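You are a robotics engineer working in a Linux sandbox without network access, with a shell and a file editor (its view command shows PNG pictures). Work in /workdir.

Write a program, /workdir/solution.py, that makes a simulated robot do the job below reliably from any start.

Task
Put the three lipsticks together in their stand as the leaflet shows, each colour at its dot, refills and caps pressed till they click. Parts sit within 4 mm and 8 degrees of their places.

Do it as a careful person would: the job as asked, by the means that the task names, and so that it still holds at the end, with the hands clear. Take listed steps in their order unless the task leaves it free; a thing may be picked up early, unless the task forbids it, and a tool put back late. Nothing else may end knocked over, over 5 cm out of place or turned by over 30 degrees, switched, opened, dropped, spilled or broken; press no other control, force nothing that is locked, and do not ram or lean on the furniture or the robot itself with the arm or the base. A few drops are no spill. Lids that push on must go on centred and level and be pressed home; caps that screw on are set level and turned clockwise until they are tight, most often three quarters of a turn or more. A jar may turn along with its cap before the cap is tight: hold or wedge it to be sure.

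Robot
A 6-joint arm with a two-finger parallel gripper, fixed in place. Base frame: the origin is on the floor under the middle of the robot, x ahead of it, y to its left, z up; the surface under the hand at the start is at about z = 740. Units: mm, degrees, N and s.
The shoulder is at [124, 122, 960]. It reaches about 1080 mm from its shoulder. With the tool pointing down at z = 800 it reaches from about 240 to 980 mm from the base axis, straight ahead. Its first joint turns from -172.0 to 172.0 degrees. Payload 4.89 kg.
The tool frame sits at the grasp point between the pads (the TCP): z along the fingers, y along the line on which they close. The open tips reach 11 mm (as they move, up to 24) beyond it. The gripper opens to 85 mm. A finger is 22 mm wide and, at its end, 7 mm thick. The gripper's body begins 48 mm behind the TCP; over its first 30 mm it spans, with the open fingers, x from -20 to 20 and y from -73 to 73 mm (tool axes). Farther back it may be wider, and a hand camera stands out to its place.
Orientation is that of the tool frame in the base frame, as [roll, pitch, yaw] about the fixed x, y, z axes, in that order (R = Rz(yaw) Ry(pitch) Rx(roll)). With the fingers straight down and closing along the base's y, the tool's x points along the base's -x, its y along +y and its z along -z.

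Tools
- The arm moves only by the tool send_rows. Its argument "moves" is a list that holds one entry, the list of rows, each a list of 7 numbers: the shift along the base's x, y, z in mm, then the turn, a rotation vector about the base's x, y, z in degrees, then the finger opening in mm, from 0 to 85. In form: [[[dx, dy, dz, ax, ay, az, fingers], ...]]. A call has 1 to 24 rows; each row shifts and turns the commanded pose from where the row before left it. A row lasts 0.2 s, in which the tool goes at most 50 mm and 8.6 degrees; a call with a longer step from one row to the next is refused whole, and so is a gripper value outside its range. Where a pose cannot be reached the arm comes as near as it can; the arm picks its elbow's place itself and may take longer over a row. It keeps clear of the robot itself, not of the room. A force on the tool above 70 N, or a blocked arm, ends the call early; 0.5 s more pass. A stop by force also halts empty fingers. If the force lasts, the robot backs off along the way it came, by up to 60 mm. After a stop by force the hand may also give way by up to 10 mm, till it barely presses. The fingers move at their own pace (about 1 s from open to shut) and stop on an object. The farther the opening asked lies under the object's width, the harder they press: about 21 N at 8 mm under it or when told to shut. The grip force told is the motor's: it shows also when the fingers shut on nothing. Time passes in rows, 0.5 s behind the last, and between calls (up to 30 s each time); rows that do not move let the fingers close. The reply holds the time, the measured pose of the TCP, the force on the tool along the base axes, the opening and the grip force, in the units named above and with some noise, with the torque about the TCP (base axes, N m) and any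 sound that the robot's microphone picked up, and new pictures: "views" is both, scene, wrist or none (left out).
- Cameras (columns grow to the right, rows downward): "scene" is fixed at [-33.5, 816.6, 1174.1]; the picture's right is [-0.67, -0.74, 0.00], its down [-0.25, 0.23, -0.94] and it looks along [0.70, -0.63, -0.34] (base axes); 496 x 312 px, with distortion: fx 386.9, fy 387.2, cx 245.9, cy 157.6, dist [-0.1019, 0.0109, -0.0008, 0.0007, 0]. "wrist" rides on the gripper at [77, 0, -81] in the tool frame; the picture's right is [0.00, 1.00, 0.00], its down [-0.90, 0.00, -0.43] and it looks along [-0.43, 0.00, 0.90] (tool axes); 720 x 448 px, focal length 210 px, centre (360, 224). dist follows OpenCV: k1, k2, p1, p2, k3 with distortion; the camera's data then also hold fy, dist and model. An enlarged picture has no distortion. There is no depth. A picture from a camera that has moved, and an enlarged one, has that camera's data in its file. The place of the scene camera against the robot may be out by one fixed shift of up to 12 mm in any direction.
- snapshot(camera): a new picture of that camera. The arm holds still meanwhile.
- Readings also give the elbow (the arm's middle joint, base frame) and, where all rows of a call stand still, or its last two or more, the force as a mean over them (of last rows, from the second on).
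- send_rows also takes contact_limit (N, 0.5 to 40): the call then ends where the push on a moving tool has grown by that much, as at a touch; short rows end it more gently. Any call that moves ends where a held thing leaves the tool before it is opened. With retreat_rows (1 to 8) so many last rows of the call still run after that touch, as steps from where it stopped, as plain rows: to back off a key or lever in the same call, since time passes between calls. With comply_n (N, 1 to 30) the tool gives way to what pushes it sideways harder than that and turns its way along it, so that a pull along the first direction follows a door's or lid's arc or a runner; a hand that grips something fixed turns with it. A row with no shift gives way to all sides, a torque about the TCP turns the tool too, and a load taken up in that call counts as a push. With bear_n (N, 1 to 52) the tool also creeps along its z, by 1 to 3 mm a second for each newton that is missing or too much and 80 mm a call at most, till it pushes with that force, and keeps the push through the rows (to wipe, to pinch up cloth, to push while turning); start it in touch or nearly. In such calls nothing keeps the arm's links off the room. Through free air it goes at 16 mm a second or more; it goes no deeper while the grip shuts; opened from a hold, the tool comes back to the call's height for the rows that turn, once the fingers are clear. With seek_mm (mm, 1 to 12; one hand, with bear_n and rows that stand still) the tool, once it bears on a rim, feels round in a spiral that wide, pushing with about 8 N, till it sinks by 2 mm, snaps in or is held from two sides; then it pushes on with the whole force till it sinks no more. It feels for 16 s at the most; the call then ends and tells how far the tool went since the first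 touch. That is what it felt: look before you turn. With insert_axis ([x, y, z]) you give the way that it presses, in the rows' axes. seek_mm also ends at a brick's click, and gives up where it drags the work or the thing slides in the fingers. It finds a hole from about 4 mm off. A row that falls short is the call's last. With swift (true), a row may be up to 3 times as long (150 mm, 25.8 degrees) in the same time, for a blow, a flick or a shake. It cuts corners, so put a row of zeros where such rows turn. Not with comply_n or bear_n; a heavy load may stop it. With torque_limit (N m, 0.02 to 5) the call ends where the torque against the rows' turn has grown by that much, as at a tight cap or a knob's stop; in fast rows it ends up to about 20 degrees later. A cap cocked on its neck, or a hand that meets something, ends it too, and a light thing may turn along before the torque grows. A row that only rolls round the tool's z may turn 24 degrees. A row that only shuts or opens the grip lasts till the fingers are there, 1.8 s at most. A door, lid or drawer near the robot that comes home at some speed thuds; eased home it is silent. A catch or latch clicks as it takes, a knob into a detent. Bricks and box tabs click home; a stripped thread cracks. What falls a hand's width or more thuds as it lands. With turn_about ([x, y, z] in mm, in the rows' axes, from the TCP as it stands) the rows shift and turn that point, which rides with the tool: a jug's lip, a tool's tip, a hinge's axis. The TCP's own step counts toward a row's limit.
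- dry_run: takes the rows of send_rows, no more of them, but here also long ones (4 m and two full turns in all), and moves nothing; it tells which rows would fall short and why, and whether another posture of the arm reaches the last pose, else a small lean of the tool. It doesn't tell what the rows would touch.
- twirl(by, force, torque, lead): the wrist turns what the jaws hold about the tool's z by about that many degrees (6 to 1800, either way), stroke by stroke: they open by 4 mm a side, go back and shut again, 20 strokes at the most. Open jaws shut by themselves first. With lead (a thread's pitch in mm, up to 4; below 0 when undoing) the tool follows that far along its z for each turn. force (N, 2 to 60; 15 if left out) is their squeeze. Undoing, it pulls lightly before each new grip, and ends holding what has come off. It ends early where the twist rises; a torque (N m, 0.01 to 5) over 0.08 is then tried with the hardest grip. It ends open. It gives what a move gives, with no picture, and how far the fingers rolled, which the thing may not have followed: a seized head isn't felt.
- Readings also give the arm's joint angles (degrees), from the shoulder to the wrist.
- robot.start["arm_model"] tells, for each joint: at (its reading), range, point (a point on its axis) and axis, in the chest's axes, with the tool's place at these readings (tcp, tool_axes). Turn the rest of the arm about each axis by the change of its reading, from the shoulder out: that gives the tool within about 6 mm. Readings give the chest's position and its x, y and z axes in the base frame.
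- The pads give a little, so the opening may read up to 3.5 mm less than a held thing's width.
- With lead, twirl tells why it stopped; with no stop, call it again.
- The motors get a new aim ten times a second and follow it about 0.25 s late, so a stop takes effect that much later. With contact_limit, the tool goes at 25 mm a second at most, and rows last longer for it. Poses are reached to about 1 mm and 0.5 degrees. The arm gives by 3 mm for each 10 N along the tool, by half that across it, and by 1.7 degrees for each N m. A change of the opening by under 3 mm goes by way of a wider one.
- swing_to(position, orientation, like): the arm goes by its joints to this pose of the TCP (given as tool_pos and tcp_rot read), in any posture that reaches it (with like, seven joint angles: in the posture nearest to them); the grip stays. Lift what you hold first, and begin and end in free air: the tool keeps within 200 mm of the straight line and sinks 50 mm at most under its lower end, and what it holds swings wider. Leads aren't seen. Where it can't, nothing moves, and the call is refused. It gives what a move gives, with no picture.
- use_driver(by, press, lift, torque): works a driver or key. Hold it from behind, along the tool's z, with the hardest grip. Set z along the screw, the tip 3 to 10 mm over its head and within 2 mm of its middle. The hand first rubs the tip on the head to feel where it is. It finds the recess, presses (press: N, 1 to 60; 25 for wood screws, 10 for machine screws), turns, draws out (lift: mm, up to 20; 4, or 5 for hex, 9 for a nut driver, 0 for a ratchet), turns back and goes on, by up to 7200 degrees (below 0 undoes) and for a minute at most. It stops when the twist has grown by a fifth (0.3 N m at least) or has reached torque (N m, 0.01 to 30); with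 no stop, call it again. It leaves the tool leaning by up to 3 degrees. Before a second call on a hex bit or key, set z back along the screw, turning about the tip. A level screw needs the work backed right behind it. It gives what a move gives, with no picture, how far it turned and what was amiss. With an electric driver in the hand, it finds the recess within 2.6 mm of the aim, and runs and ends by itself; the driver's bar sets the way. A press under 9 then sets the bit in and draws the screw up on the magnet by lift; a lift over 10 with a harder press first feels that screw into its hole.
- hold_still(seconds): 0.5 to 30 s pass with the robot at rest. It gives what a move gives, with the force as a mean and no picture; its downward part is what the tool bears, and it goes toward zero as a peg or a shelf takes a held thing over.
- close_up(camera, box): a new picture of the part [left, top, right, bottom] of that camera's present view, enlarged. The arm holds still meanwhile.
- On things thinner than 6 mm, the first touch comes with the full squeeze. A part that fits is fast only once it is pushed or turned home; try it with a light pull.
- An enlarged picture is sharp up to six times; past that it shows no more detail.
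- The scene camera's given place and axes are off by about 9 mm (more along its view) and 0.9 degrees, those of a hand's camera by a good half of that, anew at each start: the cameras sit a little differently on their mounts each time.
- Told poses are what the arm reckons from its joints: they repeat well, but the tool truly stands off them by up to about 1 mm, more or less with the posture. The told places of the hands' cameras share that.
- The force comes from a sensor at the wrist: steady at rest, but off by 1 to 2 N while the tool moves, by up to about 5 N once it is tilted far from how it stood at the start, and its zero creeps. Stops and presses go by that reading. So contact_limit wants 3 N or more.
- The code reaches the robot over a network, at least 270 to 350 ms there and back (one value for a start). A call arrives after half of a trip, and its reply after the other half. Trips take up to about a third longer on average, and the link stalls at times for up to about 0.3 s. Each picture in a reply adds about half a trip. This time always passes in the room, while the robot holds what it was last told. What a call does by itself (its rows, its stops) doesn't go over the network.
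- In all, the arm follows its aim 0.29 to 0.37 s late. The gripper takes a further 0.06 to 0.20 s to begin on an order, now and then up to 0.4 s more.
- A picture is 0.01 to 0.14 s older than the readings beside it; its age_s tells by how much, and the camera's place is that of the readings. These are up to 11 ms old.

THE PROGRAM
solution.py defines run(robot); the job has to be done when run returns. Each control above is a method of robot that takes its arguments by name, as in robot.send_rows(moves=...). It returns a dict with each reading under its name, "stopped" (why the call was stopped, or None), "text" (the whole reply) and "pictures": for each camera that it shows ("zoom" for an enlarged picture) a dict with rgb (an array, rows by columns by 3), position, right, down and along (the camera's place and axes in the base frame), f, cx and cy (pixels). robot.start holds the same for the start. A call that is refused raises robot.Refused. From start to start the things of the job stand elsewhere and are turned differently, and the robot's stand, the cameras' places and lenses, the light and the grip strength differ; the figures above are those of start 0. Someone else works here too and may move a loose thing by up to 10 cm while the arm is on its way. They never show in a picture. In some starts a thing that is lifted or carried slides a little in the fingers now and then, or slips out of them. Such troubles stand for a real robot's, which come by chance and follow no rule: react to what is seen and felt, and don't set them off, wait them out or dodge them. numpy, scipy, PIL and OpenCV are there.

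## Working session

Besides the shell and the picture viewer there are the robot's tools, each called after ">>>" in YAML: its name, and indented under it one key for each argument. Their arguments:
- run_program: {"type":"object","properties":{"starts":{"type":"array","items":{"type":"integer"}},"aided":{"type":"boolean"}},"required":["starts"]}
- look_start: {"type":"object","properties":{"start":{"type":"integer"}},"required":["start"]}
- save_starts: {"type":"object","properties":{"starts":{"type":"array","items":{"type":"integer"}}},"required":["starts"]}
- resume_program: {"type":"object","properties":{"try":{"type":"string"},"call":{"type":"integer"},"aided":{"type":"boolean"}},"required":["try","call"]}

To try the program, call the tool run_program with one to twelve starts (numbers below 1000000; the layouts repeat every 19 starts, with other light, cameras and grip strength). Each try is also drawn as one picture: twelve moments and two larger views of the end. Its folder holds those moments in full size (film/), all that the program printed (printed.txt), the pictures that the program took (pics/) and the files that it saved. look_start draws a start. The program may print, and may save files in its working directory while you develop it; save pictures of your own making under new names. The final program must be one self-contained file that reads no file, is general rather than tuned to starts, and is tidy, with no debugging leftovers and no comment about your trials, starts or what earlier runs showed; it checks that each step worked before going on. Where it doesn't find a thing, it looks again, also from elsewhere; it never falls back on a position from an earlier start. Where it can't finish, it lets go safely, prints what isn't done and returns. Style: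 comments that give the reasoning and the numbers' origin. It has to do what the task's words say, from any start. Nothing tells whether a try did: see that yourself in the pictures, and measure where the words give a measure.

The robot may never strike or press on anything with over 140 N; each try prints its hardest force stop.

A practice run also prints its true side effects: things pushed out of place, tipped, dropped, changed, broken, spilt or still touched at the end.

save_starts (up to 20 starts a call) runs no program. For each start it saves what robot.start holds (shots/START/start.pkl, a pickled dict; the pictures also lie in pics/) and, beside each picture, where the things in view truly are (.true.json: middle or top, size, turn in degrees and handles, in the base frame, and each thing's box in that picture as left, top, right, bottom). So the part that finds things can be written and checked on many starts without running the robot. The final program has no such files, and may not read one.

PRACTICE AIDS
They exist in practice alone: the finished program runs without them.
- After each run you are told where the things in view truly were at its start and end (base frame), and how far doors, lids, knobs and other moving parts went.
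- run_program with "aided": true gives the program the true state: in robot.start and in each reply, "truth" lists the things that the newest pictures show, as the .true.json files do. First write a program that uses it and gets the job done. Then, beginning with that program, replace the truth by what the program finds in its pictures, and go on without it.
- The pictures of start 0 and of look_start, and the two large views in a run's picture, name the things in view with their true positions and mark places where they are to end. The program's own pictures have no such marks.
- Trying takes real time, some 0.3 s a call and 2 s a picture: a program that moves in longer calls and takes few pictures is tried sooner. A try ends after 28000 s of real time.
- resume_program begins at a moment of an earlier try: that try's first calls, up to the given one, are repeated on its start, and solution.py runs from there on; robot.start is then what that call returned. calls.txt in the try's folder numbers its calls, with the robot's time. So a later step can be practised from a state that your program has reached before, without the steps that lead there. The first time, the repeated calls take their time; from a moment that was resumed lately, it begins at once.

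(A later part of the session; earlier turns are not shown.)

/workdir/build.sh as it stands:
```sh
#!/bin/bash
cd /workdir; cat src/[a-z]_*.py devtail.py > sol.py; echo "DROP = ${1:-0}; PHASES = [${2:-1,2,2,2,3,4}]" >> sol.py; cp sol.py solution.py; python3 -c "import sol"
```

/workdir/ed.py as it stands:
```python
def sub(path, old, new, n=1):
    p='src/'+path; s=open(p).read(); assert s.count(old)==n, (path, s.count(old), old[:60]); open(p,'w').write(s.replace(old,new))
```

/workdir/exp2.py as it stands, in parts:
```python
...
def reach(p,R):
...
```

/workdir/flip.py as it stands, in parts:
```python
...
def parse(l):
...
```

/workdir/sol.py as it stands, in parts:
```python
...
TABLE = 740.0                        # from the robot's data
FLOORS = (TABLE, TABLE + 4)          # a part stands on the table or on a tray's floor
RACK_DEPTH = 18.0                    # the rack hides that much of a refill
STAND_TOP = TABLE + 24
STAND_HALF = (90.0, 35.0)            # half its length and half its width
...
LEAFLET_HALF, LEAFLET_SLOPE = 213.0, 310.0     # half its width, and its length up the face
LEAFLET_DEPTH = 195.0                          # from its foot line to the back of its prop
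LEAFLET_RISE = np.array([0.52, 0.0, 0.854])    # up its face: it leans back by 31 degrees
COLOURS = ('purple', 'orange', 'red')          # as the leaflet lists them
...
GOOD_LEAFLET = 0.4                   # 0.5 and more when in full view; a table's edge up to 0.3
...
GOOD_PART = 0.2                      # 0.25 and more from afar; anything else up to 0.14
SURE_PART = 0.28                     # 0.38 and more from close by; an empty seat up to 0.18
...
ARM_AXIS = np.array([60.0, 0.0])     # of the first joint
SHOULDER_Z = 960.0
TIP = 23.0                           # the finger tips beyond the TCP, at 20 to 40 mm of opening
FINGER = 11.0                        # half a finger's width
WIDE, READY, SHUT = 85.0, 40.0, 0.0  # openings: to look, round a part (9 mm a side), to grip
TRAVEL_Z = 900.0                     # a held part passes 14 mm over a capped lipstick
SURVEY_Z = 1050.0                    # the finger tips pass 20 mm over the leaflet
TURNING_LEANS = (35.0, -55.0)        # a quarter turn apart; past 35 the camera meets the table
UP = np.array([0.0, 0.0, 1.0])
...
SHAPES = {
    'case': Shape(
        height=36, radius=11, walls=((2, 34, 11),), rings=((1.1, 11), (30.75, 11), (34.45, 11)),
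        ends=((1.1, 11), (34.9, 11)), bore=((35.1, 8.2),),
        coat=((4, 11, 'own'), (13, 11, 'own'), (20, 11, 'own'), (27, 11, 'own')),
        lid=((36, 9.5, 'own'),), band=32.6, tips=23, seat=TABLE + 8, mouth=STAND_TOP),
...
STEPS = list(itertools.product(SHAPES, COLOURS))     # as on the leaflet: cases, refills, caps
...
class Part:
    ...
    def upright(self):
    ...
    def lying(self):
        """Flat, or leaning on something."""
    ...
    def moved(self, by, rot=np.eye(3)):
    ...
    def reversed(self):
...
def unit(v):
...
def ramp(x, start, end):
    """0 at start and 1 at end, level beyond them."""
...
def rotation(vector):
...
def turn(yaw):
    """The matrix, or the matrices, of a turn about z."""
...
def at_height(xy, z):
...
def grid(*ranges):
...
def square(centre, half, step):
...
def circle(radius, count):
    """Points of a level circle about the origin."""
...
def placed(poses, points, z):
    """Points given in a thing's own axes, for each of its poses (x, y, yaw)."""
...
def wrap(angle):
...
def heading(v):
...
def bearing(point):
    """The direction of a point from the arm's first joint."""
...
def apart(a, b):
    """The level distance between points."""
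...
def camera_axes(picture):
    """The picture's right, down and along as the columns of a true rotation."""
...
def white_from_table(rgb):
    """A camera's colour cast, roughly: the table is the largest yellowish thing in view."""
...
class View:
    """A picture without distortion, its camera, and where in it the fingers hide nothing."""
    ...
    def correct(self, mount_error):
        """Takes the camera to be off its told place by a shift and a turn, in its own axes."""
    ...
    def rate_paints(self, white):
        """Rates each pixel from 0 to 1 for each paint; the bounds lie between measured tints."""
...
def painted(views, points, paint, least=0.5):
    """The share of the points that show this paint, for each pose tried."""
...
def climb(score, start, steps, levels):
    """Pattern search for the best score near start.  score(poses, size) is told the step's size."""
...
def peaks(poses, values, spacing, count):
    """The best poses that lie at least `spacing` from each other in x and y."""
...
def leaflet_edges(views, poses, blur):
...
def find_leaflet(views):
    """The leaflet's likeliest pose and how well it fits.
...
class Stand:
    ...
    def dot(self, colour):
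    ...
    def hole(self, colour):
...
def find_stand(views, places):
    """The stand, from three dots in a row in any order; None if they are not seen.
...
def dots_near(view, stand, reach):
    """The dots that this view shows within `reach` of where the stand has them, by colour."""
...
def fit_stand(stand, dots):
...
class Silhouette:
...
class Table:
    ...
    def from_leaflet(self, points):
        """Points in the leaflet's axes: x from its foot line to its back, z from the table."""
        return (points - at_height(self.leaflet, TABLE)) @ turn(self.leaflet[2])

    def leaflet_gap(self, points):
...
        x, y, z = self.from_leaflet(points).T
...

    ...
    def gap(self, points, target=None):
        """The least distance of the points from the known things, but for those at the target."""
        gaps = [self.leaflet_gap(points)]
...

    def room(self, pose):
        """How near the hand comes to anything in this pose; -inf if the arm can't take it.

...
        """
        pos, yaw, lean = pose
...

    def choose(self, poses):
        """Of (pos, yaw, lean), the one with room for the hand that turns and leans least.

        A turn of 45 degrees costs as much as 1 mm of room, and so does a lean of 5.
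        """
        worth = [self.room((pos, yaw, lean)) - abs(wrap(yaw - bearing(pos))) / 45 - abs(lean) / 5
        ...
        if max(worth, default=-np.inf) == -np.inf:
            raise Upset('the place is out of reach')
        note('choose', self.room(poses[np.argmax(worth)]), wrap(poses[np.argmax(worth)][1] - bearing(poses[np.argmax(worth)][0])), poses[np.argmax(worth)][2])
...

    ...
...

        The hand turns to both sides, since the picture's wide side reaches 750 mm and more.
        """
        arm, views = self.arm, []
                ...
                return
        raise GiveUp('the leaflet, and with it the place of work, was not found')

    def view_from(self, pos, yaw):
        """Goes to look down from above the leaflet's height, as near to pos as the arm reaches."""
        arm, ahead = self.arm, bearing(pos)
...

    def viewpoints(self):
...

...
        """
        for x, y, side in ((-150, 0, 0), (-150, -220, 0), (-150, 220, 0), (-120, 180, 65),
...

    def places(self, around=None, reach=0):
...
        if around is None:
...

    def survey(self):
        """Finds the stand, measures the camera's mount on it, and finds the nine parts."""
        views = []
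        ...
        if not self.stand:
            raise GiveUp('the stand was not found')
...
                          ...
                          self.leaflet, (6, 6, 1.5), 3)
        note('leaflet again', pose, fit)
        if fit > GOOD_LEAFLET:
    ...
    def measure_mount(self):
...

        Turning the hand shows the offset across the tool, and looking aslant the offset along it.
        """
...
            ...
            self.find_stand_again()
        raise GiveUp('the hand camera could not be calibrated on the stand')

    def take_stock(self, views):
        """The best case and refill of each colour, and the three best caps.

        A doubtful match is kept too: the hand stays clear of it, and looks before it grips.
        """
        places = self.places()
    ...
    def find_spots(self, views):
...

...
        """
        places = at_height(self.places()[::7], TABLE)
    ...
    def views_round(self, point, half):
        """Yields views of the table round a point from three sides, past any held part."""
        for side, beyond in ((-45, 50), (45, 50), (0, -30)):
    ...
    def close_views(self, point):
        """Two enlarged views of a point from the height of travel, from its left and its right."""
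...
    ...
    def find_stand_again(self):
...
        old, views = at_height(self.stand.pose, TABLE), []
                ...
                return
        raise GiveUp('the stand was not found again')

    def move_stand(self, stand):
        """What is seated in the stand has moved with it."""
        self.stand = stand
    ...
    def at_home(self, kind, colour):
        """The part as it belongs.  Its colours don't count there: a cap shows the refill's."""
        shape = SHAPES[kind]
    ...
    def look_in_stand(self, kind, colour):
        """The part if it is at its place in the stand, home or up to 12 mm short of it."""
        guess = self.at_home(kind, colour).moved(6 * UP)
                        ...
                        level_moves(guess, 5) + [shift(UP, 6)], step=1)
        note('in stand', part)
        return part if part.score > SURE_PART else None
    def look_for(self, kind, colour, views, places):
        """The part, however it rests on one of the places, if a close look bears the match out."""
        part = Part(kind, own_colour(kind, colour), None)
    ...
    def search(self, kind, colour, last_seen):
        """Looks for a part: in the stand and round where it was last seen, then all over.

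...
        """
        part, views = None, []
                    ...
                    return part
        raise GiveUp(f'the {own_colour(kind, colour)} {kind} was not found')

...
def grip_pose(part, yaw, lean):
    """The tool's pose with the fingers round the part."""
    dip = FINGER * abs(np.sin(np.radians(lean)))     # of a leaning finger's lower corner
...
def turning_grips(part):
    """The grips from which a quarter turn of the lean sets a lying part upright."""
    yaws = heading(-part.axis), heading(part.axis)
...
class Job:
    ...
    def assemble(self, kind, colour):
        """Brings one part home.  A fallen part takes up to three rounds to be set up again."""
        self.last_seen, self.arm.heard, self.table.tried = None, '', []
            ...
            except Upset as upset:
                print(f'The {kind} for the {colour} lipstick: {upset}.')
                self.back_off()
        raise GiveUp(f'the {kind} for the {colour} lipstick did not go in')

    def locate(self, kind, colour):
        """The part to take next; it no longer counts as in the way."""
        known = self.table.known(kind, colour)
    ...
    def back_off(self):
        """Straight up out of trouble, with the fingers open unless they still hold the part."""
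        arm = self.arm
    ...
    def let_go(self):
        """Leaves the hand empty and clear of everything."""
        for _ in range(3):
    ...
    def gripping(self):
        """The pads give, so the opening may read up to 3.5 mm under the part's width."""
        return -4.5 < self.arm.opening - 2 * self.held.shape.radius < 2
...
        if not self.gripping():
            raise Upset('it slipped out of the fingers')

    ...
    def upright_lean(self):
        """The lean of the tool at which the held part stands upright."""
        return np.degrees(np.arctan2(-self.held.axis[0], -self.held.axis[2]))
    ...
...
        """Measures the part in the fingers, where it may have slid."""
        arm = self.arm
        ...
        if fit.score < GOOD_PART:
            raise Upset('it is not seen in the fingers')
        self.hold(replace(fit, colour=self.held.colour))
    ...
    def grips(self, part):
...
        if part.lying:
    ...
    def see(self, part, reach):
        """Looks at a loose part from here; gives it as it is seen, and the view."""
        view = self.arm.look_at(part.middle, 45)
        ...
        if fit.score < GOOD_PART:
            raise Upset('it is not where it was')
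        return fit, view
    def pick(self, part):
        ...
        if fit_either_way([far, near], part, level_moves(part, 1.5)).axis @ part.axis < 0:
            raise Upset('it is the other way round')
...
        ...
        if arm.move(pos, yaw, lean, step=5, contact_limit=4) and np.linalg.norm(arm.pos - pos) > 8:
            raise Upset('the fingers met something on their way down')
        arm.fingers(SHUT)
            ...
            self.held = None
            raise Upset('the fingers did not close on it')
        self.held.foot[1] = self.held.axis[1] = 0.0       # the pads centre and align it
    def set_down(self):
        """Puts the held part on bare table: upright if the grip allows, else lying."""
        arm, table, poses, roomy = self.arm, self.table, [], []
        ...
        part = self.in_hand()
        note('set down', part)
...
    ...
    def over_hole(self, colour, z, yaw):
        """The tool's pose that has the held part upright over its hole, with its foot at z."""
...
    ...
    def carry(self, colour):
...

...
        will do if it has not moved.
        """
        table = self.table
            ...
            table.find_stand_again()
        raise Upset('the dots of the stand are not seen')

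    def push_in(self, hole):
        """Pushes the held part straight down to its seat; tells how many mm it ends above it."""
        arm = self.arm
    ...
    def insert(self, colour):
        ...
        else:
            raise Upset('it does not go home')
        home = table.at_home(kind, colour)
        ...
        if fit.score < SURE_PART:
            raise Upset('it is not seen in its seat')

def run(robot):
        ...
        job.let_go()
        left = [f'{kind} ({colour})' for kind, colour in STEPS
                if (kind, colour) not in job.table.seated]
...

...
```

```bash
cd /workdir; cat > src/f_arm.py <<'E'


# ---------------------------------------------------------------------------------------------
# The arm.  The fingers always close along a level line, so a yaw and a lean give the tool's
# orientation: at yaw 0 the camera is on the -x side, and a lean points the fingers away from it.
# ---------------------------------------------------------------------------------------------
class Upset(Exception):
    """A step did not work; the job can go on after a new look."""


class GiveUp(Exception):
    """The job can't be finished."""


def tool(yaw, lean):
    return turn(yaw) @ rotation((0, -lean, 0)) @ np.diag([-1.0, 1, -1])


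def reachable(pos, rot):
    """Whether the two long links (817 mm together) span to the wrist without stretching out.

    From the arm model: the wrist is 242 mm behind the TCP, 134 mm beside the links' plane, and
    its first joint is another 100 mm off.  It can't come nearer to the arm's axis than 240 mm.
    """
    wrist = pos - 242 * rot[:, 2] - at_height(ARM_AXIS, SHOULDER_Z)
    out = np.hypot(*wrist[:2])
    if out < 240:
        return False
    first = np.arctan2(wrist[1], wrist[0]) - np.arcsin(134 / out)
    aside = np.array([-np.sin(first), np.cos(first), 0])
    return np.linalg.norm(wrist - 134 * aside - 100 * unit(np.cross(rot[:, 2], aside))) < 805


def hand_points(opening):
    """Points all over the hand, in the tool's axes, from the robot's data and with a margin."""
    def box(x, y, z, step):
        return grid(*[np.linspace(a, b, int((b - a) / step) + 2) for a, b in (x, y, z)])

    half = opening / 2
    return np.vstack([box((-FINGER, FINGER), (-half - 14, half + 14), (-15, TIP), 6),   # fingers
                      box((-20, 20), (-half - 33, half + 33), (-80, -15), 10),          # knuckles
                      box((-42, 42), (-42, 42), (-200, -75), 20),                       # body
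                      box((55, 99), (-22, 22), (-115, -62), 11)])                       # camera


HAND = hand_points(READY)
OUT_OF_REACH = 'out of reach'        # a reply tells this in its text only


class Arm:
    def __init__(self, robot):
        self.robot = robot
        self.heard = ''
        self.read(robot.start)
        self.grip = WIDE                 # the opening that is asked for
        self.white, self.mount_error = np.zeros(2), np.zeros(6)
        self.lens = robot.start['pictures']['wrist']
        self.size = np.array(self.lens['rgb'].shape[1::-1], float)
        self.mounts = []
        self.place_by(self.lens)

    def read(self, reply):
        """Takes a reply's readings in; tells why the call was stopped, or None."""
        self.pos = np.array(reply['tool_pos'], float)
        self.rot = Rotation.from_euler('xyz', reply['tcp_rot'], degrees=True).as_matrix()
        self.opening = reply['opening']
        self.heard += str(reply.get('heard') or '')
        return reply.get('stopped') or (OUT_OF_REACH if OUT_OF_REACH in reply['text'] else None)

    def place_by(self, picture):
        """Takes the tool's pose from a picture's camera, so that the two agree exactly.

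        The camera's told place in the tool is averaged over all pictures: each pair of readings
        gives it to about 0.3 mm.
        """
        eye, axes = np.array(picture['position'], float), camera_axes(picture)
        self.mounts.append(np.vstack([(eye - self.pos) @ self.rot, self.rot.T @ axes]))
        mount = np.mean(self.mounts, 0)
        self.eye, self.eye_axes = mount[0], Rotation.from_matrix(mount[1:]).as_matrix()
        self.rot = axes @ self.eye_axes.T
        self.pos = eye - self.rot @ self.eye

    @property
    def yaw(self):
        return np.degrees(np.arctan2(-self.rot[0, 1], self.rot[1, 1]))

    @property
    def lean(self):
        return np.degrees(np.arctan2(self.rot[:, 2] @ turn(self.yaw)[:, 0], -self.rot[2, 2]))

    @property
    def clicked(self):
        return 'snap' in self.heard or 'click' in self.heard

    # -- moving -------------------------------------------------------------------------------
    def send(self, rows, **stops):
        """Runs the rows, 24 to a call; tells why they were stopped, or None."""
        for first in range(0, len(rows), 24):
            moves = [[[float(x) for x in row] for row in rows[first:first + 24]]]
            stopped = self.read(self.robot.send_rows(moves=moves, views='none', **stops))
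            if stopped:
                return stopped
        return None

    def still(self, count=1):
        """Rows without a move, in which the arm settles or the fingers go to their opening."""
        return [[0] * 6 + [self.grip]] * count

    def fingers(self, opening):
        self.grip = opening
        self.send(self.still())

    def move(self, pos, yaw=None, lean=None, step=40.0, **stops):
        """Goes in a straight line; tells why it was stopped, or None.

        A row may go 50 mm and 8.6 degrees.  The rows count from the measured pose, so each move
        makes up for the last one's error.  The yaw goes the way round that keeps the wrist's last
        joint away from its end stops.
        """
        yaw, lean = self.yaw if yaw is None else yaw, self.lean if lean is None else lean
        swept = (wrap(yaw - bearing(pos)) - wrap(self.yaw - bearing(self.pos))
                 + wrap(bearing(pos) - bearing(self.pos)))
        by = pos - self.pos
        count = int(max(np.linalg.norm(by) / step, np.hypot(swept, lean - self.lean) / 8)) + 1
        rots = [self.rot] + [tool(self.yaw + swept * t, self.lean + (lean - self.lean) * t)
                             for t in np.arange(1, count + 1) / count]
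        rows = [[*by / count, *Rotation.from_matrix(b @ a.T).as_rotvec(degrees=True), self.grip]
                for a, b in zip(rots, rots[1:])]
        return self.send(rows + self.still(), **stops)

    def slide(self, by, step=40.0, **stops):
        """A shift without any turn.  Straight down, it keeps its line to about 0.15 mm."""
        count = int(np.linalg.norm(by) / step) + 1
        return self.send([[*by / count, 0, 0, 0, self.grip]] * count + self.still(), **stops)

    def go(self, pos, yaw, lean):
        """A move that nothing should stop."""
        stopped = self.move(pos, yaw, lean)
        if stopped:
            raise Upset(f'the arm was stopped: {stopped}')

    def rise(self, z=TRAVEL_Z):
        """Straight up to this height if the tool is below it; above TRAVEL_Z, as far as it can."""
        stopped = self.pos[2] < z - 3 and self.slide(UP * (z - self.pos[2]))
        if stopped and (stopped != OUT_OF_REACH or self.pos[2] < TRAVEL_Z - 5):
            raise Upset(f'the arm was stopped: {stopped}')

    def straighten(self):
        """Takes a steep lean back, lest the wrist sweep through the leaflet on the next way."""
        if abs(self.lean) > 32:
            self.go(self.pos, self.yaw, np.clip(self.lean, -20, 20))

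    def travel(self, pos, yaw, lean):
        """Up, and across to above this pose; a steep lean is taken only once it is there."""
        self.rise()
        self.straighten()
        if abs(lean) > 32:
            self.go(at_height(pos, TRAVEL_Z), yaw, np.clip(lean, -20, 20))
        self.go(at_height(pos, TRAVEL_Z), yaw, lean)

    # -- looking ------------------------------------------------------------------------------
    def unhidden(self, picture):
        """1 for each pixel whose ray passes the fingers and the gripper's body, with 1 mm to spare.

        A finger is up to 16 mm thick along its pad; behind that its links stand out by 30 more.
        """
        rows, columns = picture['rgb'].shape[:2]
        pixels = np.dstack(np.meshgrid(np.arange(columns), np.arange(rows)))
        rays = at_height((pixels - (picture['cx'], picture['cy'])) / picture['f'], 1.0)
        rays = rays @ (self.eye_axes @ rotation(self.mount_error[3:])).T
        eye = self.eye + self.eye_axes @ self.mount_error[:3]
        hidden = np.zeros((rows, columns), bool)
        for face in (FINGER + 1, -FINGER - 1):
            met = eye + rays * (face - eye[0]) / np.minimum(rays[..., :1], -1e-6)
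            outside, z = np.abs(met[..., 1]) - self.opening / 2, met[..., 2]
            hidden |= (z < TIP + 2) & (outside > -0.5) & (outside < 16 + 30 * ramp(z, 0, -30))
            hidden |= z < -40
        return np.float32(~hidden)

    def picture(self, box=None):
        """A new view through the hand camera, of its whole frame or enlarged from a box of it."""
        if box is None:
            picture = self.robot.snapshot(camera='wrist')['pictures']['wrist']
        else:
            reply = self.robot.close_up(camera='wrist', box=[float(x) for x in box])
            picture = reply['pictures']['zoom']
        self.place_by(picture)
        return View(picture, self.white, self.mount_error, self.unhidden(picture))

    def look_at(self, point, half):
        """A view that shows `half` mm to each side of the point; it is sharp up to six times."""
        q = ((point - self.pos) @ self.rot - self.eye) @ self.eye_axes
        f, depth = self.lens['f'], max(q[2], 30)
        span = self.size * np.clip(f * half / depth / self.size[1], 1 / 12, 1 / 2)
        middle = (self.lens['cx'], self.lens['cy']) + f * q[:2] / depth
        middle = np.clip(middle, span, self.size - span)
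        return self.picture([*(middle - span), *(middle + span)])

    def look_wide(self):
        """Two enlarged views that cover the frame above the fingers, which begin at 59 % of it."""
        width, height = self.size * 0.59
        return [self.picture([left, 0, left + width, height]) for left in (0, self.size[0] - width)]
E
cat > src/g_table.py <<'E'


# ---------------------------------------------------------------------------------------------
# What is known of the things on the table, and the looking that keeps it up to date
# ---------------------------------------------------------------------------------------------
def own_colour(kind, colour):
    return 'clear' if kind == 'cap' else colour


class Table:
    def __init__(self, arm):
        self.arm = arm
        self.leaflet = self.stand = None
        self.loose = []          # parts on the table, in a tray or in the rack
        self.seated = {}         # parts in the stand, by (kind, colour of their dot)
        self.spots = []          # places of bare table, to set a part down on
        self.tried = []          # the poses chosen so far for the present part

    # -- room for the hand --------------------------------------------------------------------
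    def from_leaflet(self, points):
        """Points in the leaflet's axes: x from its foot line to its back, z from the table."""
        return (points - at_height(self.leaflet, TABLE)) @ turn(self.leaflet[2])

    def leaflet_gap(self, points):
        """How far the points are outside the wedge of the leaflet and its prop."""
        x, y, z = self.from_leaflet(points).T
        return np.max([z * LEAFLET_RISE[0] - x * LEAFLET_RISE[2], np.abs(y) - LEAFLET_HALF,
                       z - LEAFLET_SLOPE * LEAFLET_RISE[2], x - LEAFLET_DEPTH], 0)

    def stand_gap(self, points):
        x, y, z = ((points - at_height(self.stand.pose, STAND_TOP)) @ turn(self.stand.pose[2])).T
        return np.max([np.abs(x) - STAND_HALF[0], np.abs(y) - STAND_HALF[1], z], 0)

    def over_stand(self, points):
        return self.stand_gap(at_height(points, TABLE)) < 0

    def gap(self, points, target=None):
        """The least distance of the points from the known things, but for those at the target."""
        gaps = [self.leaflet_gap(points)]
        if target is None or not self.over_stand(target):
            gaps.append(self.stand_gap(points))
        for part in self.loose + list(self.seated.values()):
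            if target is None or apart(part.middle, target) > 8:
                along = (points - part.middle) @ part.axis
                aside = np.linalg.norm(points - part.middle - np.outer(along, part.axis), axis=1)
                gaps.append(np.maximum(aside - part.shape.radius,
                                       np.abs(along) - part.shape.height / 2))
        return np.min(gaps)

    def room(self, pose):
        """How near the hand comes to anything in this pose; -inf if the arm can't take it.

        More than 12 mm is no better.  Each earlier try of the pose takes 6 mm off, since something
        unknown may be in its way.  Past 125 degrees of yaw the last joint nears its end stop.
        """
        pos, yaw, lean = pose
        rot = tool(yaw, lean)
        if (abs(wrap(yaw - bearing(pos))) > 125 or not reachable(pos, rot)
                or not reachable(at_height(pos, TRAVEL_Z), rot)):
            return -np.inf
        tries = sum(np.linalg.norm(pos - old) < 10 and np.trace(rot.T @ tool(*angles)) > 2.9
                    for old, *angles in self.tried)        # within 10 mm and 18 degrees
        return min(self.gap(pos + HAND @ rot.T, target=pos + TIP * rot[:, 2]), 12) - 6 * tries

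    def choose(self, poses):
        """Of (pos, yaw, lean), the one with room for the hand that turns and leans least.

        A turn of 45 degrees costs as much as 1 mm of room, and so does a lean of 5.
        """
        worth = [self.room((pos, yaw, lean)) - abs(wrap(yaw - bearing(pos))) / 45 - abs(lean) / 5
                 for pos, yaw, lean in poses]
        if max(worth, default=-np.inf) == -np.inf:
            raise Upset('the place is out of reach')
        note('choose', self.room(poses[np.argmax(worth)]), wrap(poses[np.argmax(worth)][1] - bearing(poses[np.argmax(worth)][0])), poses[np.argmax(worth)][2])
        self.tried.append(poses[np.argmax(worth)])
        return self.tried[-1]

    # -- first looks --------------------------------------------------------------------------
    def set_white(self, views):
        self.arm.white = white_from_table(np.vstack([view.rgb for view in views]))
        for view in views:
            view.rate_paints(self.arm.white)

    def look_round(self):
        """Finds the leaflet, from above the start or from further places with table under them.

        The hand turns to both sides, since the picture's wide side reaches 750 mm and more.
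        """
        arm, views = self.arm, []
        arm.rise(SURVEY_Z + 80)
        start = arm.pos
        for aside in (0, -40, 40, -80, 80):
            ahead, pos = bearing(start) + aside, start
            if aside:
                # With table for 140 mm beyond the hand, no wall can be near it.
                line = at_height(ARM_AXIS, TABLE) + np.outer(range(480, 640, 20), turn(ahead)[:, 0])
                if painted(views, line, 'wood', 1.0) < 0.7:
                    continue
                arm.move(start, bearing(start), 0)
                pos = at_height(line[0], start[2])
            for side in (-70, 0, 70):
                arm.move(pos, ahead + side, 0)        # a pose that falls short serves too
                views.append(arm.picture())
            self.set_white(views)
            self.leaflet, fit = find_leaflet(views[-3:])
            note('leaflet', self.leaflet, fit)
            if fit > GOOD_LEAFLET:
                return
        raise GiveUp('the leaflet, and with it the place of work, was not found')

    def view_from(self, pos, yaw):
        """Goes to look down from above the leaflet's height, as near to pos as the arm reaches."""
        arm, ahead = self.arm, bearing(pos)
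        yaw, outward = ahead + np.clip(wrap(yaw - ahead), -110, 110), turn(ahead)[:, 0]
        z = SURVEY_Z + (35 if arm.grip == SHUT else 0)       # a held part hangs below the tips
        pos = at_height(ARM_AXIS, z) + outward * max(apart(pos, ARM_AXIS), 330)
        while not reachable(pos, tool(yaw, 0)):
            pos -= 10 * outward
        arm.rise()
        arm.straighten()
        if self.leaflet_gap(np.linspace(arm.pos, pos, 20)).min() < 110:    # the camera's reach
            arm.rise(z)
        if arm.grip != SHUT:
            arm.grip = WIDE
        arm.move(pos, yaw, 0)

    def viewpoints(self):
        """Yields views of the table before the leaflet: three places cover it, four more follow.

        The places are in the leaflet's axes; each view is about 700 mm wide and 300 mm deep.
        """
        for x, y, side in ((-150, 0, 0), (-150, -220, 0), (-150, 220, 0), (-120, 180, 65),
                           (-300, 100, 20), (-300, -100, -20), (-120, -180, -65)):
            if self.stand:      # the parts are to both sides of the stand
                y += self.from_leaflet(at_height(self.stand.pose, TABLE))[1]
            self.view_from(at_height(self.leaflet, 0.0) + turn(self.leaflet[2]) @ (x, y, 0),
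                           self.leaflet[2] + side)
            yield self.arm.look_wide()

    def places(self, around=None, reach=0):
        """Points 4 mm apart where a thing may rest: round a point, or wherever the views reach."""
        if around is None:
            own = at_height(grid(np.arange(-480, 100, 4.0), np.arange(-640, 640, 4.0)), 0.0)
            places = placed(self.leaflet[None], own, np.mean(FLOORS))[0]
        else:
            places = at_height(square(around, reach, 4.0), np.mean(FLOORS))
        if self.stand:
            places[self.over_stand(places), 2] = STAND_TOP
        return places[self.leaflet_gap(places) > 0]

    def survey(self):
        """Finds the stand, measures the camera's mount on it, and finds the nine parts."""
        views = []
        for count, pair in enumerate(self.viewpoints(), 1):
            if not views:
                self.set_white(pair)
            views += pair
            if not self.stand:
                self.stand = find_stand(pair, self.places())
                if self.stand:
                    self.measure_mount()
                    for view in views:
                        view.correct(self.arm.mount_error)
            if self.stand and count >= 3:
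                self.take_stock(views)
                if sum(part.score > GOOD_PART for part in self.loose) == len(STEPS):
                    break
        if not self.stand:
            raise GiveUp('the stand was not found')
        # With the mount measured, these nearer views place the leaflet better.
        pose, fit = climb(lambda poses, size: leaflet_edges(views, poses, 6 * size),
                          self.leaflet, (6, 6, 1.5), 3)
        note('leaflet again', pose, fit)
        if fit > GOOD_LEAFLET:
            self.leaflet = pose
        self.find_spots(views)

    def measure_mount(self):
        """The camera sits up to 8 mm off its told place; a case has under 1 mm of play in its hole.

        Turning the hand shows the offset across the tool, and looking aslant the offset along it.
        """
        arm, hand, low = self.arm, hand_points(WIDE), TRAVEL_Z - STAND_TOP
        for _ in range(3):
            centre, views = at_height(self.stand.pose, STAND_TOP), []
            ahead = bearing(centre)
            for side, offset in ((0, (0, 0, 200)), (-75, (-30, 0, low)), (0, (-40, 90, low)),
                                 (0, (-40, -90, low)), (75, (-30, 0, low)), (0, (20, 0, low))):
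                pos, rot = centre + turn(ahead) @ offset, tool(ahead + side, 0)
                if reachable(pos, rot) and self.leaflet_gap(pos + hand @ rot.T).min() > 25:
                    arm.move(pos, ahead + side, 0)
                    views.append(arm.look_at(centre, 75))
            error, stand, miss = fit_mount(views, self.stand)
            note('mount', error, stand.pose, miss)
            if miss < 0.4:          # half the play; more means that the stand was moved meanwhile
                arm.mount_error, self.stand = error, stand
                return
            self.find_stand_again()
        raise GiveUp('the hand camera could not be calibrated on the stand')

    def take_stock(self, views):
        """The best case and refill of each colour, and the three best caps.

        A doubtful match is kept too: the hand stays clear of it, and looks before it grips.
        """
        places = self.places()
        places = places[~self.over_stand(places)]
        found = find_standing(views, Part('cap', 'clear', None), places, 12)
        for colour in COLOURS:
            found += find_standing(views, Part('case', colour, None), places, 3)
            found += find_standing(views, Part('refill', colour, None, sunk=RACK_DEPTH), places, 3)
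        self.loose = []
        for part in distinct(found):
            note('stock', part)
            wanted = len(COLOURS) if part.kind == 'cap' else 1
            if part.score > GOOD_PART / 2 and len(self.known(part.kind, part.colour)) < wanted:
                self.loose.append(part)

    def known(self, kind, colour):
        return [p for p in self.loose if (p.kind, p.colour) == (kind, own_colour(kind, colour))]

    def find_spots(self, views):
        """Places near the stand with bare wood for 55 mm all round, as a turning hand needs.

        The arm reaches both turning leans from 430 to 770 mm off its axis.
        """
        places = at_height(self.places()[::7], TABLE)
        places = places[np.abs(apart(places, ARM_AXIS) - 600) < 170]
        discs = places[:, None] + np.vstack([circle(radius, 12) for radius in (15, 35, 55)])
        bare = painted(views, discs, 'wood', 1.0)
        for part in self.loose:
            if part.kind == 'refill':      # their tray, up to 130 mm off, looks much like wood
                bare[apart(places, part.foot) < 175] -= 0.2
        self.spots = peaks(places, bare - apart(places, self.stand.pose) / 5000, 70, 6)

    # -- looking again ------------------------------------------------------------------------
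    def views_round(self, point, half):
        """Yields views of the table round a point from three sides, past any held part."""
        for side, beyond in ((-45, 50), (45, 50), (0, -30)):
            yaw = bearing(point) + side
            self.view_from(point + beyond * turn(yaw)[:, 0], yaw)
            yield self.arm.look_at(at_height(point, STAND_TOP), half)

    def close_views(self, point):
        """Two enlarged views of a point from the height of travel, from its left and its right."""
        views, above, self.arm.grip = [], at_height(point, TRAVEL_Z), READY
        for sign in (-1, 1):
            self.arm.travel(*self.choose([(above, bearing(point) + sign * side, lean)
                                          for side in (50, 80) for lean in (0, 15, 30)]))
            views.append(self.arm.look_at(point, 55))
        return views

    def find_stand_again(self):
        """Looks for the stand round its last place: it is 180 mm long and may be 100 mm off."""
        old, views = at_height(self.stand.pose, TABLE), []
        for view in self.views_round(old, 190):
            views.append(view)
            new = find_stand(views, self.places(old, 200))
            if new:
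                self.move_stand(new)
                return
        raise GiveUp('the stand was not found again')

    def move_stand(self, stand):
        """What is seated in the stand has moved with it."""
        self.stand = stand
        for kind, colour in self.seated:
            self.seated[kind, colour] = self.at_home(kind, colour)

    def at_home(self, kind, colour):
        """The part as it belongs.  Its colours don't count there: a cap shows the refill's."""
        shape = SHAPES[kind]
        return Part(kind, '', at_height(self.stand.hole(colour), shape.seat),
                    sunk=0 if kind == 'cap' else shape.mouth - shape.seat)

    def look_in_stand(self, kind, colour):
        """The part if it is at its place in the stand, home or up to 12 mm short of it."""
        guess = self.at_home(kind, colour).moved(6 * UP)
        part = fit_part(self.close_views(guess.middle), guess,
                        level_moves(guess, 5) + [shift(UP, 6)], step=1)
        note('in stand', part)
        return part if part.score > SURE_PART else None

    def look_for(self, kind, colour, views, places):
        """The part, however it rests on one of the places, if a close look bears the match out."""
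        part = Part(kind, own_colour(kind, colour), None)
        found = find_lying(views, part, places, 8)
        if kind == 'refill':
            found += find_standing(views, replace(part, sunk=RACK_DEPTH), places, 4)
        else:
            found += find_standing(views, part, places, 8)
            found += find_standing(views, replace(part, axis=-UP), places, 4)
        others = self.loose + list(self.seated.values())
        guesses = [p for p in distinct(found) if p.score > GOOD_PART / 2
                   and all(np.linalg.norm(p.middle - other.middle) > 18 for other in others)]
        note('guesses', *guesses)
        for guess in guesses[:3]:
            with contextlib.suppress(Upset):       # a guess that is out of reach is passed over
                close = self.close_views(guess.middle)
                fit = fit_either_way(close, guess, level_moves(guess, 5) + [shift(UP, 3)], step=1)
                note('close', fit)
                for _ in range(2):      # it may lean on a rim or in a hole, well above the floor
                    if fit.score <= SURE_PART:
                        fit = find_leaning(close, replace(fit, sunk=0.0))
                        note('leaning', fit)
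                if fit.score > SURE_PART:
                    return fit
        return None

    def search(self, kind, colour, last_seen):
        """Looks for a part: in the stand and round where it was last seen, then all over.

        Someone may move it by 100 mm; one that falls may roll farther.
        """
        part, views = None, []
        if last_seen is not None:
            if apart(last_seen, self.stand.hole(colour)) < 60:
                part = self.look_in_stand(kind, colour)
            part = part or self.look_for(kind, colour, list(self.views_round(last_seen, 160)),
                                         self.places(last_seen, 170))
        if part:
            return part
        for count, pair in enumerate(self.viewpoints(), 1):
            views = views[-4:] + pair
            if count in (3, 5, 7):      # with the views from three places at a time
                part = self.look_for(kind, colour, views, self.places())
                if part:
                    return part
        raise GiveUp(f'the {own_colour(kind, colour)} {kind} was not found')
E
cat > src/h_job.py <<'E'


# ---------------------------------------------------------------------------------------------
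# The job
# ---------------------------------------------------------------------------------------------
def grip_pose(part, yaw, lean):
    """The tool's pose with the fingers round the part."""
    dip = FINGER * abs(np.sin(np.radians(lean)))     # of a leaning finger's lower corner
    if part.upright:
        tips = part.foot + UP * (part.shape.tips + dip / 2)
    else:
        tips = part.foot + part.axis * 0.4 * part.shape.height     # off a refill's soft end
    if part.lying:
        tips[2] = part.middle[2] - part.shape.radius + 3 + dip     # 3 mm clear of the floor
    return tips - TIP * tool(yaw, lean)[:, 2], yaw, lean


def turning_grips(part):
    """The grips from which a quarter turn of the lean sets a lying part upright."""
    yaws = heading(-part.axis), heading(part.axis)
    return [grip_pose(part, yaw, lean) for yaw, lean in zip(yaws, TURNING_LEANS)]


class Job:
    def __init__(self, robot):
        self.arm = Arm(robot)
        self.table = Table(self.arm)
        self.held = None         # the part in the fingers, in the tool's axes
        self.last_seen = None    # where to begin looking if the part being worked on is missing

    def work(self):
        self.table.look_round()
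        self.table.survey()
        for kind, colour in STEPS:
            self.assemble(kind, colour)
            self.table.seated[kind, colour] = self.table.at_home(kind, colour)
        self.arm.rise(TRAVEL_Z + 60)      # the finger tips end 100 mm over the lipsticks

    def assemble(self, kind, colour):
        """Brings one part home.  A fallen part takes up to three rounds to be set up again."""
        self.last_seen, self.arm.heard, self.table.tried = None, '', []
        for _ in range(12):
            try:
                if self.held:
                    self.set_down()
                part = self.locate(kind, colour)
                home = self.table.at_home(kind, colour).foot
                if (apart(part.foot, home) < 8 and abs(part.foot[2] - home[2]) < 2
                        and (kind == 'case' or self.arm.clicked)):
                    return          # an earlier round has brought it home after all
                self.pick(part)
                if part.upright:
                    self.insert(colour)
                    return
            except Upset as upset:
                print(f'The {kind} for the {colour} lipstick: {upset}.')
                self.back_off()
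        raise GiveUp(f'the {kind} for the {colour} lipstick did not go in')

    def locate(self, kind, colour):
        """The part to take next; it no longer counts as in the way."""
        known = self.table.known(kind, colour)
        if known and self.last_seen is None:
            part = best_first(known)[0]
            self.table.loose.remove(part)
        else:
            part = self.table.search(kind, colour, self.last_seen)
        self.last_seen = part.middle
        return part

    def back_off(self):
        """Straight up out of trouble, with the fingers open unless they still hold the part."""
        arm = self.arm
        if self.held:
            arm.fingers(SHUT)
            if not self.gripping():
                self.last_seen, self.held = self.in_hand().middle, None
        if not self.held:
            arm.fingers(READY)
        arm.move(at_height(arm.pos, max(arm.pos[2], TRAVEL_Z)))

    def let_go(self):
        """Leaves the hand empty and clear of everything."""
        for _ in range(3):
            with contextlib.suppress(Upset, self.arm.robot.Refused):
                self.back_off()
                if self.held:
                    self.set_down()
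                return

    # -- holding ------------------------------------------------------------------------------
    def gripping(self):
        """The pads give, so the opening may read up to 3.5 mm under the part's width."""
        return -4.5 < self.arm.opening - 2 * self.held.shape.radius < 2

    def check_grip(self):
        if not self.gripping():
            raise Upset('it slipped out of the fingers')

    def hold(self, part):
        self.held = replace(part, sunk=0.0).moved(-self.arm.pos @ self.arm.rot, self.arm.rot.T)

    def in_hand(self):
        return self.held.moved(self.arm.pos, self.arm.rot)

    def upright_lean(self):
        """The lean of the tool at which the held part stands upright."""
        return np.degrees(np.arctan2(-self.held.axis[0], -self.held.axis[2]))

    def release(self):
        self.arm.fingers(READY - 4)       # narrower than the room that was checked for the hand
        self.held = None
        self.arm.rise()

    def measure_hold(self):
        """Measures the part in the fingers, where it may have slid."""
        arm = self.arm
        self.check_grip()
        view = arm.look_at(self.in_hand().middle, 40)
        part, side = replace(self.in_hand(), colour=''), arm.rot[:, 1]    # the fingers shade it
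        # One view hardly tells depth.  Most slides go along the part, so that is tried first, and
        # a slide to the side or a swing counts only if it fits clearly better.
        fit = fit_part([view], part, [shift(part.axis, 8), shift(side, 2)], step=0.4)
        ahead, ray = np.cross(side, part.axis), unit(part.middle - view.eye)
        free = fit_part([view], fit, [shift(np.cross(side, ray), 12), shift(ray, 12, 4),
                                      swing(ahead, 16)])
        note('hold', fit, (fit.foot - part.foot) @ arm.rot, 'free', (free.foot - fit.foot) @ arm.rot, free.axis @ ahead, free.score - fit.score)
        if free.score > fit.score + 0.06 and np.linalg.norm(free.foot - fit.foot) > 2:
            note('SLID')
            fit = free
        if fit.score < GOOD_PART:
            raise Upset('it is not seen in the fingers')
        self.hold(replace(fit, colour=self.held.colour))

    # -- picking and setting down -------------------------------------------------------------
    def grips(self, part):
        """The poses in which the part can be taken.  A lean keeps the hand off the leaflet."""
        if part.lying:
            # Without room for a turning grip it is taken from above and laid down better.
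            return ([pose for pose in turning_grips(part) if self.table.room(pose) > 8]
                    or [grip_pose(part, heading(sign * part.axis), lean)
                        for sign in (-1, 1) for lean in (0, 20)])
        leans = (0, 10, 15, 20, 25, 30) if part.upright else TURNING_LEANS
        return [grip_pose(part, bearing(part.middle) + side, lean)
                for lean in leans for side in range(-90, 91, 15)]

    def see(self, part, reach):
        """Looks at a loose part from here; gives it as it is seen, and the view."""
        view = self.arm.look_at(part.middle, 45)
        fit = fit_part([view], part, level_moves(part, reach))
        note('see', fit, fit.foot - part.foot)
        if fit.score < GOOD_PART:
            raise Upset('it is not where it was')
        return fit, view

    def pick(self, part):
        arm, table = self.arm, self.table
        pos, yaw, lean = table.choose(self.grips(part))
        arm.grip = READY
        arm.travel(pos, yaw, lean)
        part, far = self.see(part, 8)
        # Someone may move it while the hand comes down: a last look from 10 mm over its top.
        top = 2 * part.middle[2] - part.floor
        arm.go(at_height(grip_pose(part, yaw, lean)[0], top + 10 + TIP), yaw, lean)
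        part, near = self.see(part, 4)
        if part.upright and not table.over_stand(part.middle):
            # Only on the right floor do the two views, and the part's size in them, agree.
            ray = part.middle - near.eye
            part = best_first(fit_part([far, near], part.moved(ray * (z - part.floor) / ray[2]),
                                       level_moves(part, 1.5)) for z in FLOORS)[0]
            note('floor', part)
        if fit_either_way([far, near], part, level_moves(part, 1.5)).axis @ part.axis < 0:
            raise Upset('it is the other way round')
        # The last way down stops at a touch (4 N is just above the sensor's error).  A finger
        # that meets a tray's rim beside a fallen part may still be low enough to take it.
        pos = grip_pose(part, yaw, lean)[0]
        if arm.move(pos, yaw, lean, step=5, contact_limit=4) and np.linalg.norm(arm.pos - pos) > 8:
            raise Upset('the fingers met something on their way down')
        arm.fingers(SHUT)
        self.hold(part)
        note('grip', arm.opening, self.held.foot, self.held.axis)
        if not self.gripping():
            self.held = None
            raise Upset('the fingers did not close on it')
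        self.held.foot[1] = self.held.axis[1] = 0.0       # the pads centre and align it

    def set_down(self):
        """Puts the held part on bare table: upright if the grip allows, else lying."""
        arm, table, poses, roomy = self.arm, self.table, [], []
        low, high = min(TURNING_LEANS) - 7, max(TURNING_LEANS) + 7      # 7 for a slanting grip
        lean = min((wrap(self.upright_lean() + by) for by in (0, 90, -90)),
                   key=lambda lean: not low < lean < high)
        for spot, side in itertools.product(table.spots, range(-120, 121, 15)):
            yaw = bearing(spot) + side
            part = self.held.moved(np.zeros(3), tool(yaw, lean))
            pos = spot - at_height(part.middle, part.floor)
            part = part.moved(pos)
            poses.append((pos, yaw, lean))
            # There must be room to take it up again.
            if (table.gap(np.array([part.foot, part.reversed().foot])) > 25
                    and (part.upright or max(map(table.room, turning_grips(part))) > 11)):
                roomy.append(poses[-1])
        pos, yaw, lean = table.choose(roomy or poses)
        arm.travel(pos, yaw, lean)
        arm.go(pos + 12 * UP, yaw, lean)
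        arm.slide(-17 * UP, step=3, contact_limit=4)      # till it touches, should it have slid
        self.check_grip()
        part = self.in_hand()
        note('set down', part)
        axis = UP if part.upright else unit(at_height(part.axis, 0.0))
        table.loose.append(replace(part, axis=axis))
        self.last_seen = None
        self.release()

    # -- inserting ----------------------------------------------------------------------------
    def over_hole(self, colour, z, yaw):
        """The tool's pose that has the held part upright over its hole, with its foot at z."""
        foot, lean = at_height(self.table.stand.hole(colour), z), self.upright_lean()
        return foot - tool(yaw, lean) @ self.held.foot, yaw, lean

    def carry(self, colour):
        """Goes over the hole and measures the stand from there; tells the yaw that it took.

        From there the arm errs as it will when inserting.  The held part may hide two dots; one
        will do if it has not moved.
        """
        table = self.table
        for _ in range(3):
            stand = table.stand
            pos, yaw, lean = table.choose([
                self.over_hole(colour, self.held.shape.seat, bearing(stand.hole(colour)) + side)
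                for side in range(-90, 91, 15)])
            self.arm.travel(pos, yaw, lean)
            view = self.arm.look_at((stand.hole(colour) + stand.dot(stand.order[1])) / 2, 80)
            dots = dots_near(view, stand, 6)
            seen = fit_stand(stand, dots)
            note('stand', len(dots), seen.pose - stand.pose)
            if len(dots) > 1 or (dots and apart(seen.pose, stand.pose) < 2):
                table.move_stand(seen)
                return yaw
            table.find_stand_again()
        raise Upset('the dots of the stand are not seen')

    def push_in(self, hole):
        """Pushes the held part straight down to its seat; tells how many mm it ends above it."""
        arm = self.arm

        def short():
            self.check_grip()
            return self.in_hand().foot[2] - self.held.shape.seat

        # The joints stick and slip by about 0.4 mm sideways: nudge till it is centred.
        for _ in range(6):
            miss = at_height(hole - self.in_hand().foot, 0.0)
            if np.linalg.norm(miss) < 0.45:
                break
            arm.slide(0.7 * miss)
        arm.heard = ''
        # The aim lies 5 mm past the seat, since the arm gives by 3 mm for each 10 N.  A chamfer
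        # may stop a push as it centres the part, so push on while that gains anything.
        for _ in range(4):
            before = short()
            arm.slide(-UP * (before + 5), step=3, contact_limit=8)
            note('INSERT', self.held.kind, miss[:2], 'short', short(), arm.heard)
            if short() < 2.5 or short() > before - 0.5:
                break
        if short() > 5:         # it stands on the rim: feel round for the hole
            arm.send(arm.still(3), bear_n=10, seek_mm=4, insert_axis=[0, 0, -1])
            note('SEEK', short(), arm.heard)
        if short() < 5 and self.held.kind != 'case' and not arm.clicked:
            arm.slide(-10 * UP, step=2, contact_limit=20)       # about what the pads hold
            note('PRESS', short(), arm.heard)
        return short()

    def insert(self, colour):
        arm, table = self.arm, self.table
        kind, mouth = self.held.kind, self.held.shape.mouth
        yaw = self.carry(colour)
        self.measure_hold()
        for attempt in range(3):
            # It may slide on the way down too, so it is measured again 10 mm over the mouth.
            arm.go(*self.over_hole(colour, mouth + 10, yaw))
            self.measure_hold()
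            arm.go(*self.over_hole(colour, mouth + 4, yaw))
            short = self.push_in(table.stand.hole(colour))
            # A case makes no sound.  Another part that is pressed to its depth twice is home too.
            if arm.clicked or (abs(short) < 2.5 and (kind == 'case' or attempt > 0)):
                break
            arm.slide(UP * (mouth + 10 - self.in_hand().foot[2]))
        else:
            raise Upset('it does not go home')
        home = table.at_home(kind, colour)
        self.last_seen = home.middle
        self.release()
        fit = fit_part([arm.look_at(home.middle, 45)], home, level_moves(home, 5))
        note('seated', fit, fit.foot - home.foot)
        if fit.score < SURE_PART:
            raise Upset('it is not seen in its seat')


def run(robot):
    job = Job(robot)
    try:
        job.work()
    except (GiveUp, Upset, robot.Refused) as why:
        job.let_go()
        left = [f'{kind} ({colour})' for kind, colour in STEPS
                if (kind, colour) not in job.table.seated]
        print(f'Not finished, as {why}.  Not in the stand: {", ".join(left) or "nothing"}.')
E
cat > final.sh <<'E'
#!/bin/bash
# the deliverable: the sources without their development notes
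cd /workdir; cat src/[a-z]_*.py | grep -vE '^\s*note\(' > solution.py
awk 'length>100{print "long line", NR, length}' solution.py
python3 - <<'P'
import ast,re,builtins
src=open('solution.py').read(); t=ast.parse(src)
words=re.findall(r'\w+',src)
defs=[n.name for n in ast.walk(t) if isinstance(n,(ast.FunctionDef,ast.ClassDef))]+[n.id for n in ast.walk(t) if isinstance(n,ast.Name) and isinstance(n.ctx,ast.Store)]+[a.asname or a.name for n in ast.walk(t) if isinstance(n,(ast.Import,ast.ImportFrom)) for a in n.names]
print('used once:',sorted({d for d in defs if words.count(d)<2}))
args=[n.arg for n in ast.walk(t) if isinstance(n,ast.arg)]+[n.name for n in ast.walk(t) if isinstance(n,ast.ExceptHandler)]
print('undefined:',sorted({n.id for n in ast.walk(t) if isinstance(n,ast.Name) and n.id not in defs+args and not hasattr(builtins,n.id)}))
attrs={n.attr for n in ast.walk(t) if isinstance(n,ast.Attribute) and isinstance(n.ctx,ast.Store)}|set(defs)
print('attributes unknown:',sorted({n.attr for n in ast.walk(t) if isinstance(n,ast.Attribute) and n.attr not in attrs and re.search(r'(self|arm|table|job|part|view|stand)$',ast.unparse(n.value))}))
print(len(src.splitlines()),'lines')
P
E
chmod +x final.sh; ./final.sh; ./build.sh 0.3; python3 -c "
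import sol,numpy as np
from scipy.spatial.transform import Rotation
print(np.abs(sol.tool(37,21)-Rotation.from_euler('yz', (-21, 37), degrees=True).as_matrix() @ np.diag([-1.0, 1, -1])).max(), sol.circle(2,4))"
```

```text
used once: []
undefined: []
attributes unknown: []
1560 lines
2.220446049250313e-16 [[ 2.  0.  0.]
 [ 0.  2.  0.]
 [-2.  0.  0.]
 [-0. -2.  0.]]
```

```bash
cd /workdir; python3 - <<'E'
from ed import sub
sub('g_table.py',"The places are in the leaflet's axes; each view is about 700 mm wide and 300 mm deep.","The places are in the leaflet's axes; from each, about 1000 by 440 mm are in view.")
sub('g_table.py',"from 430 to 770 mm","from 430 to 760 mm")
sub('g_table.py',"- 600) < 170]","- 595) < 165]")
sub('h_job.py',"# about what the pads hold","# harder, for a stiff catch")
E
./final.sh; ./build.sh 0.3
```

```text
used once: []
undefined: []
attributes unknown: []
1560 lines
```

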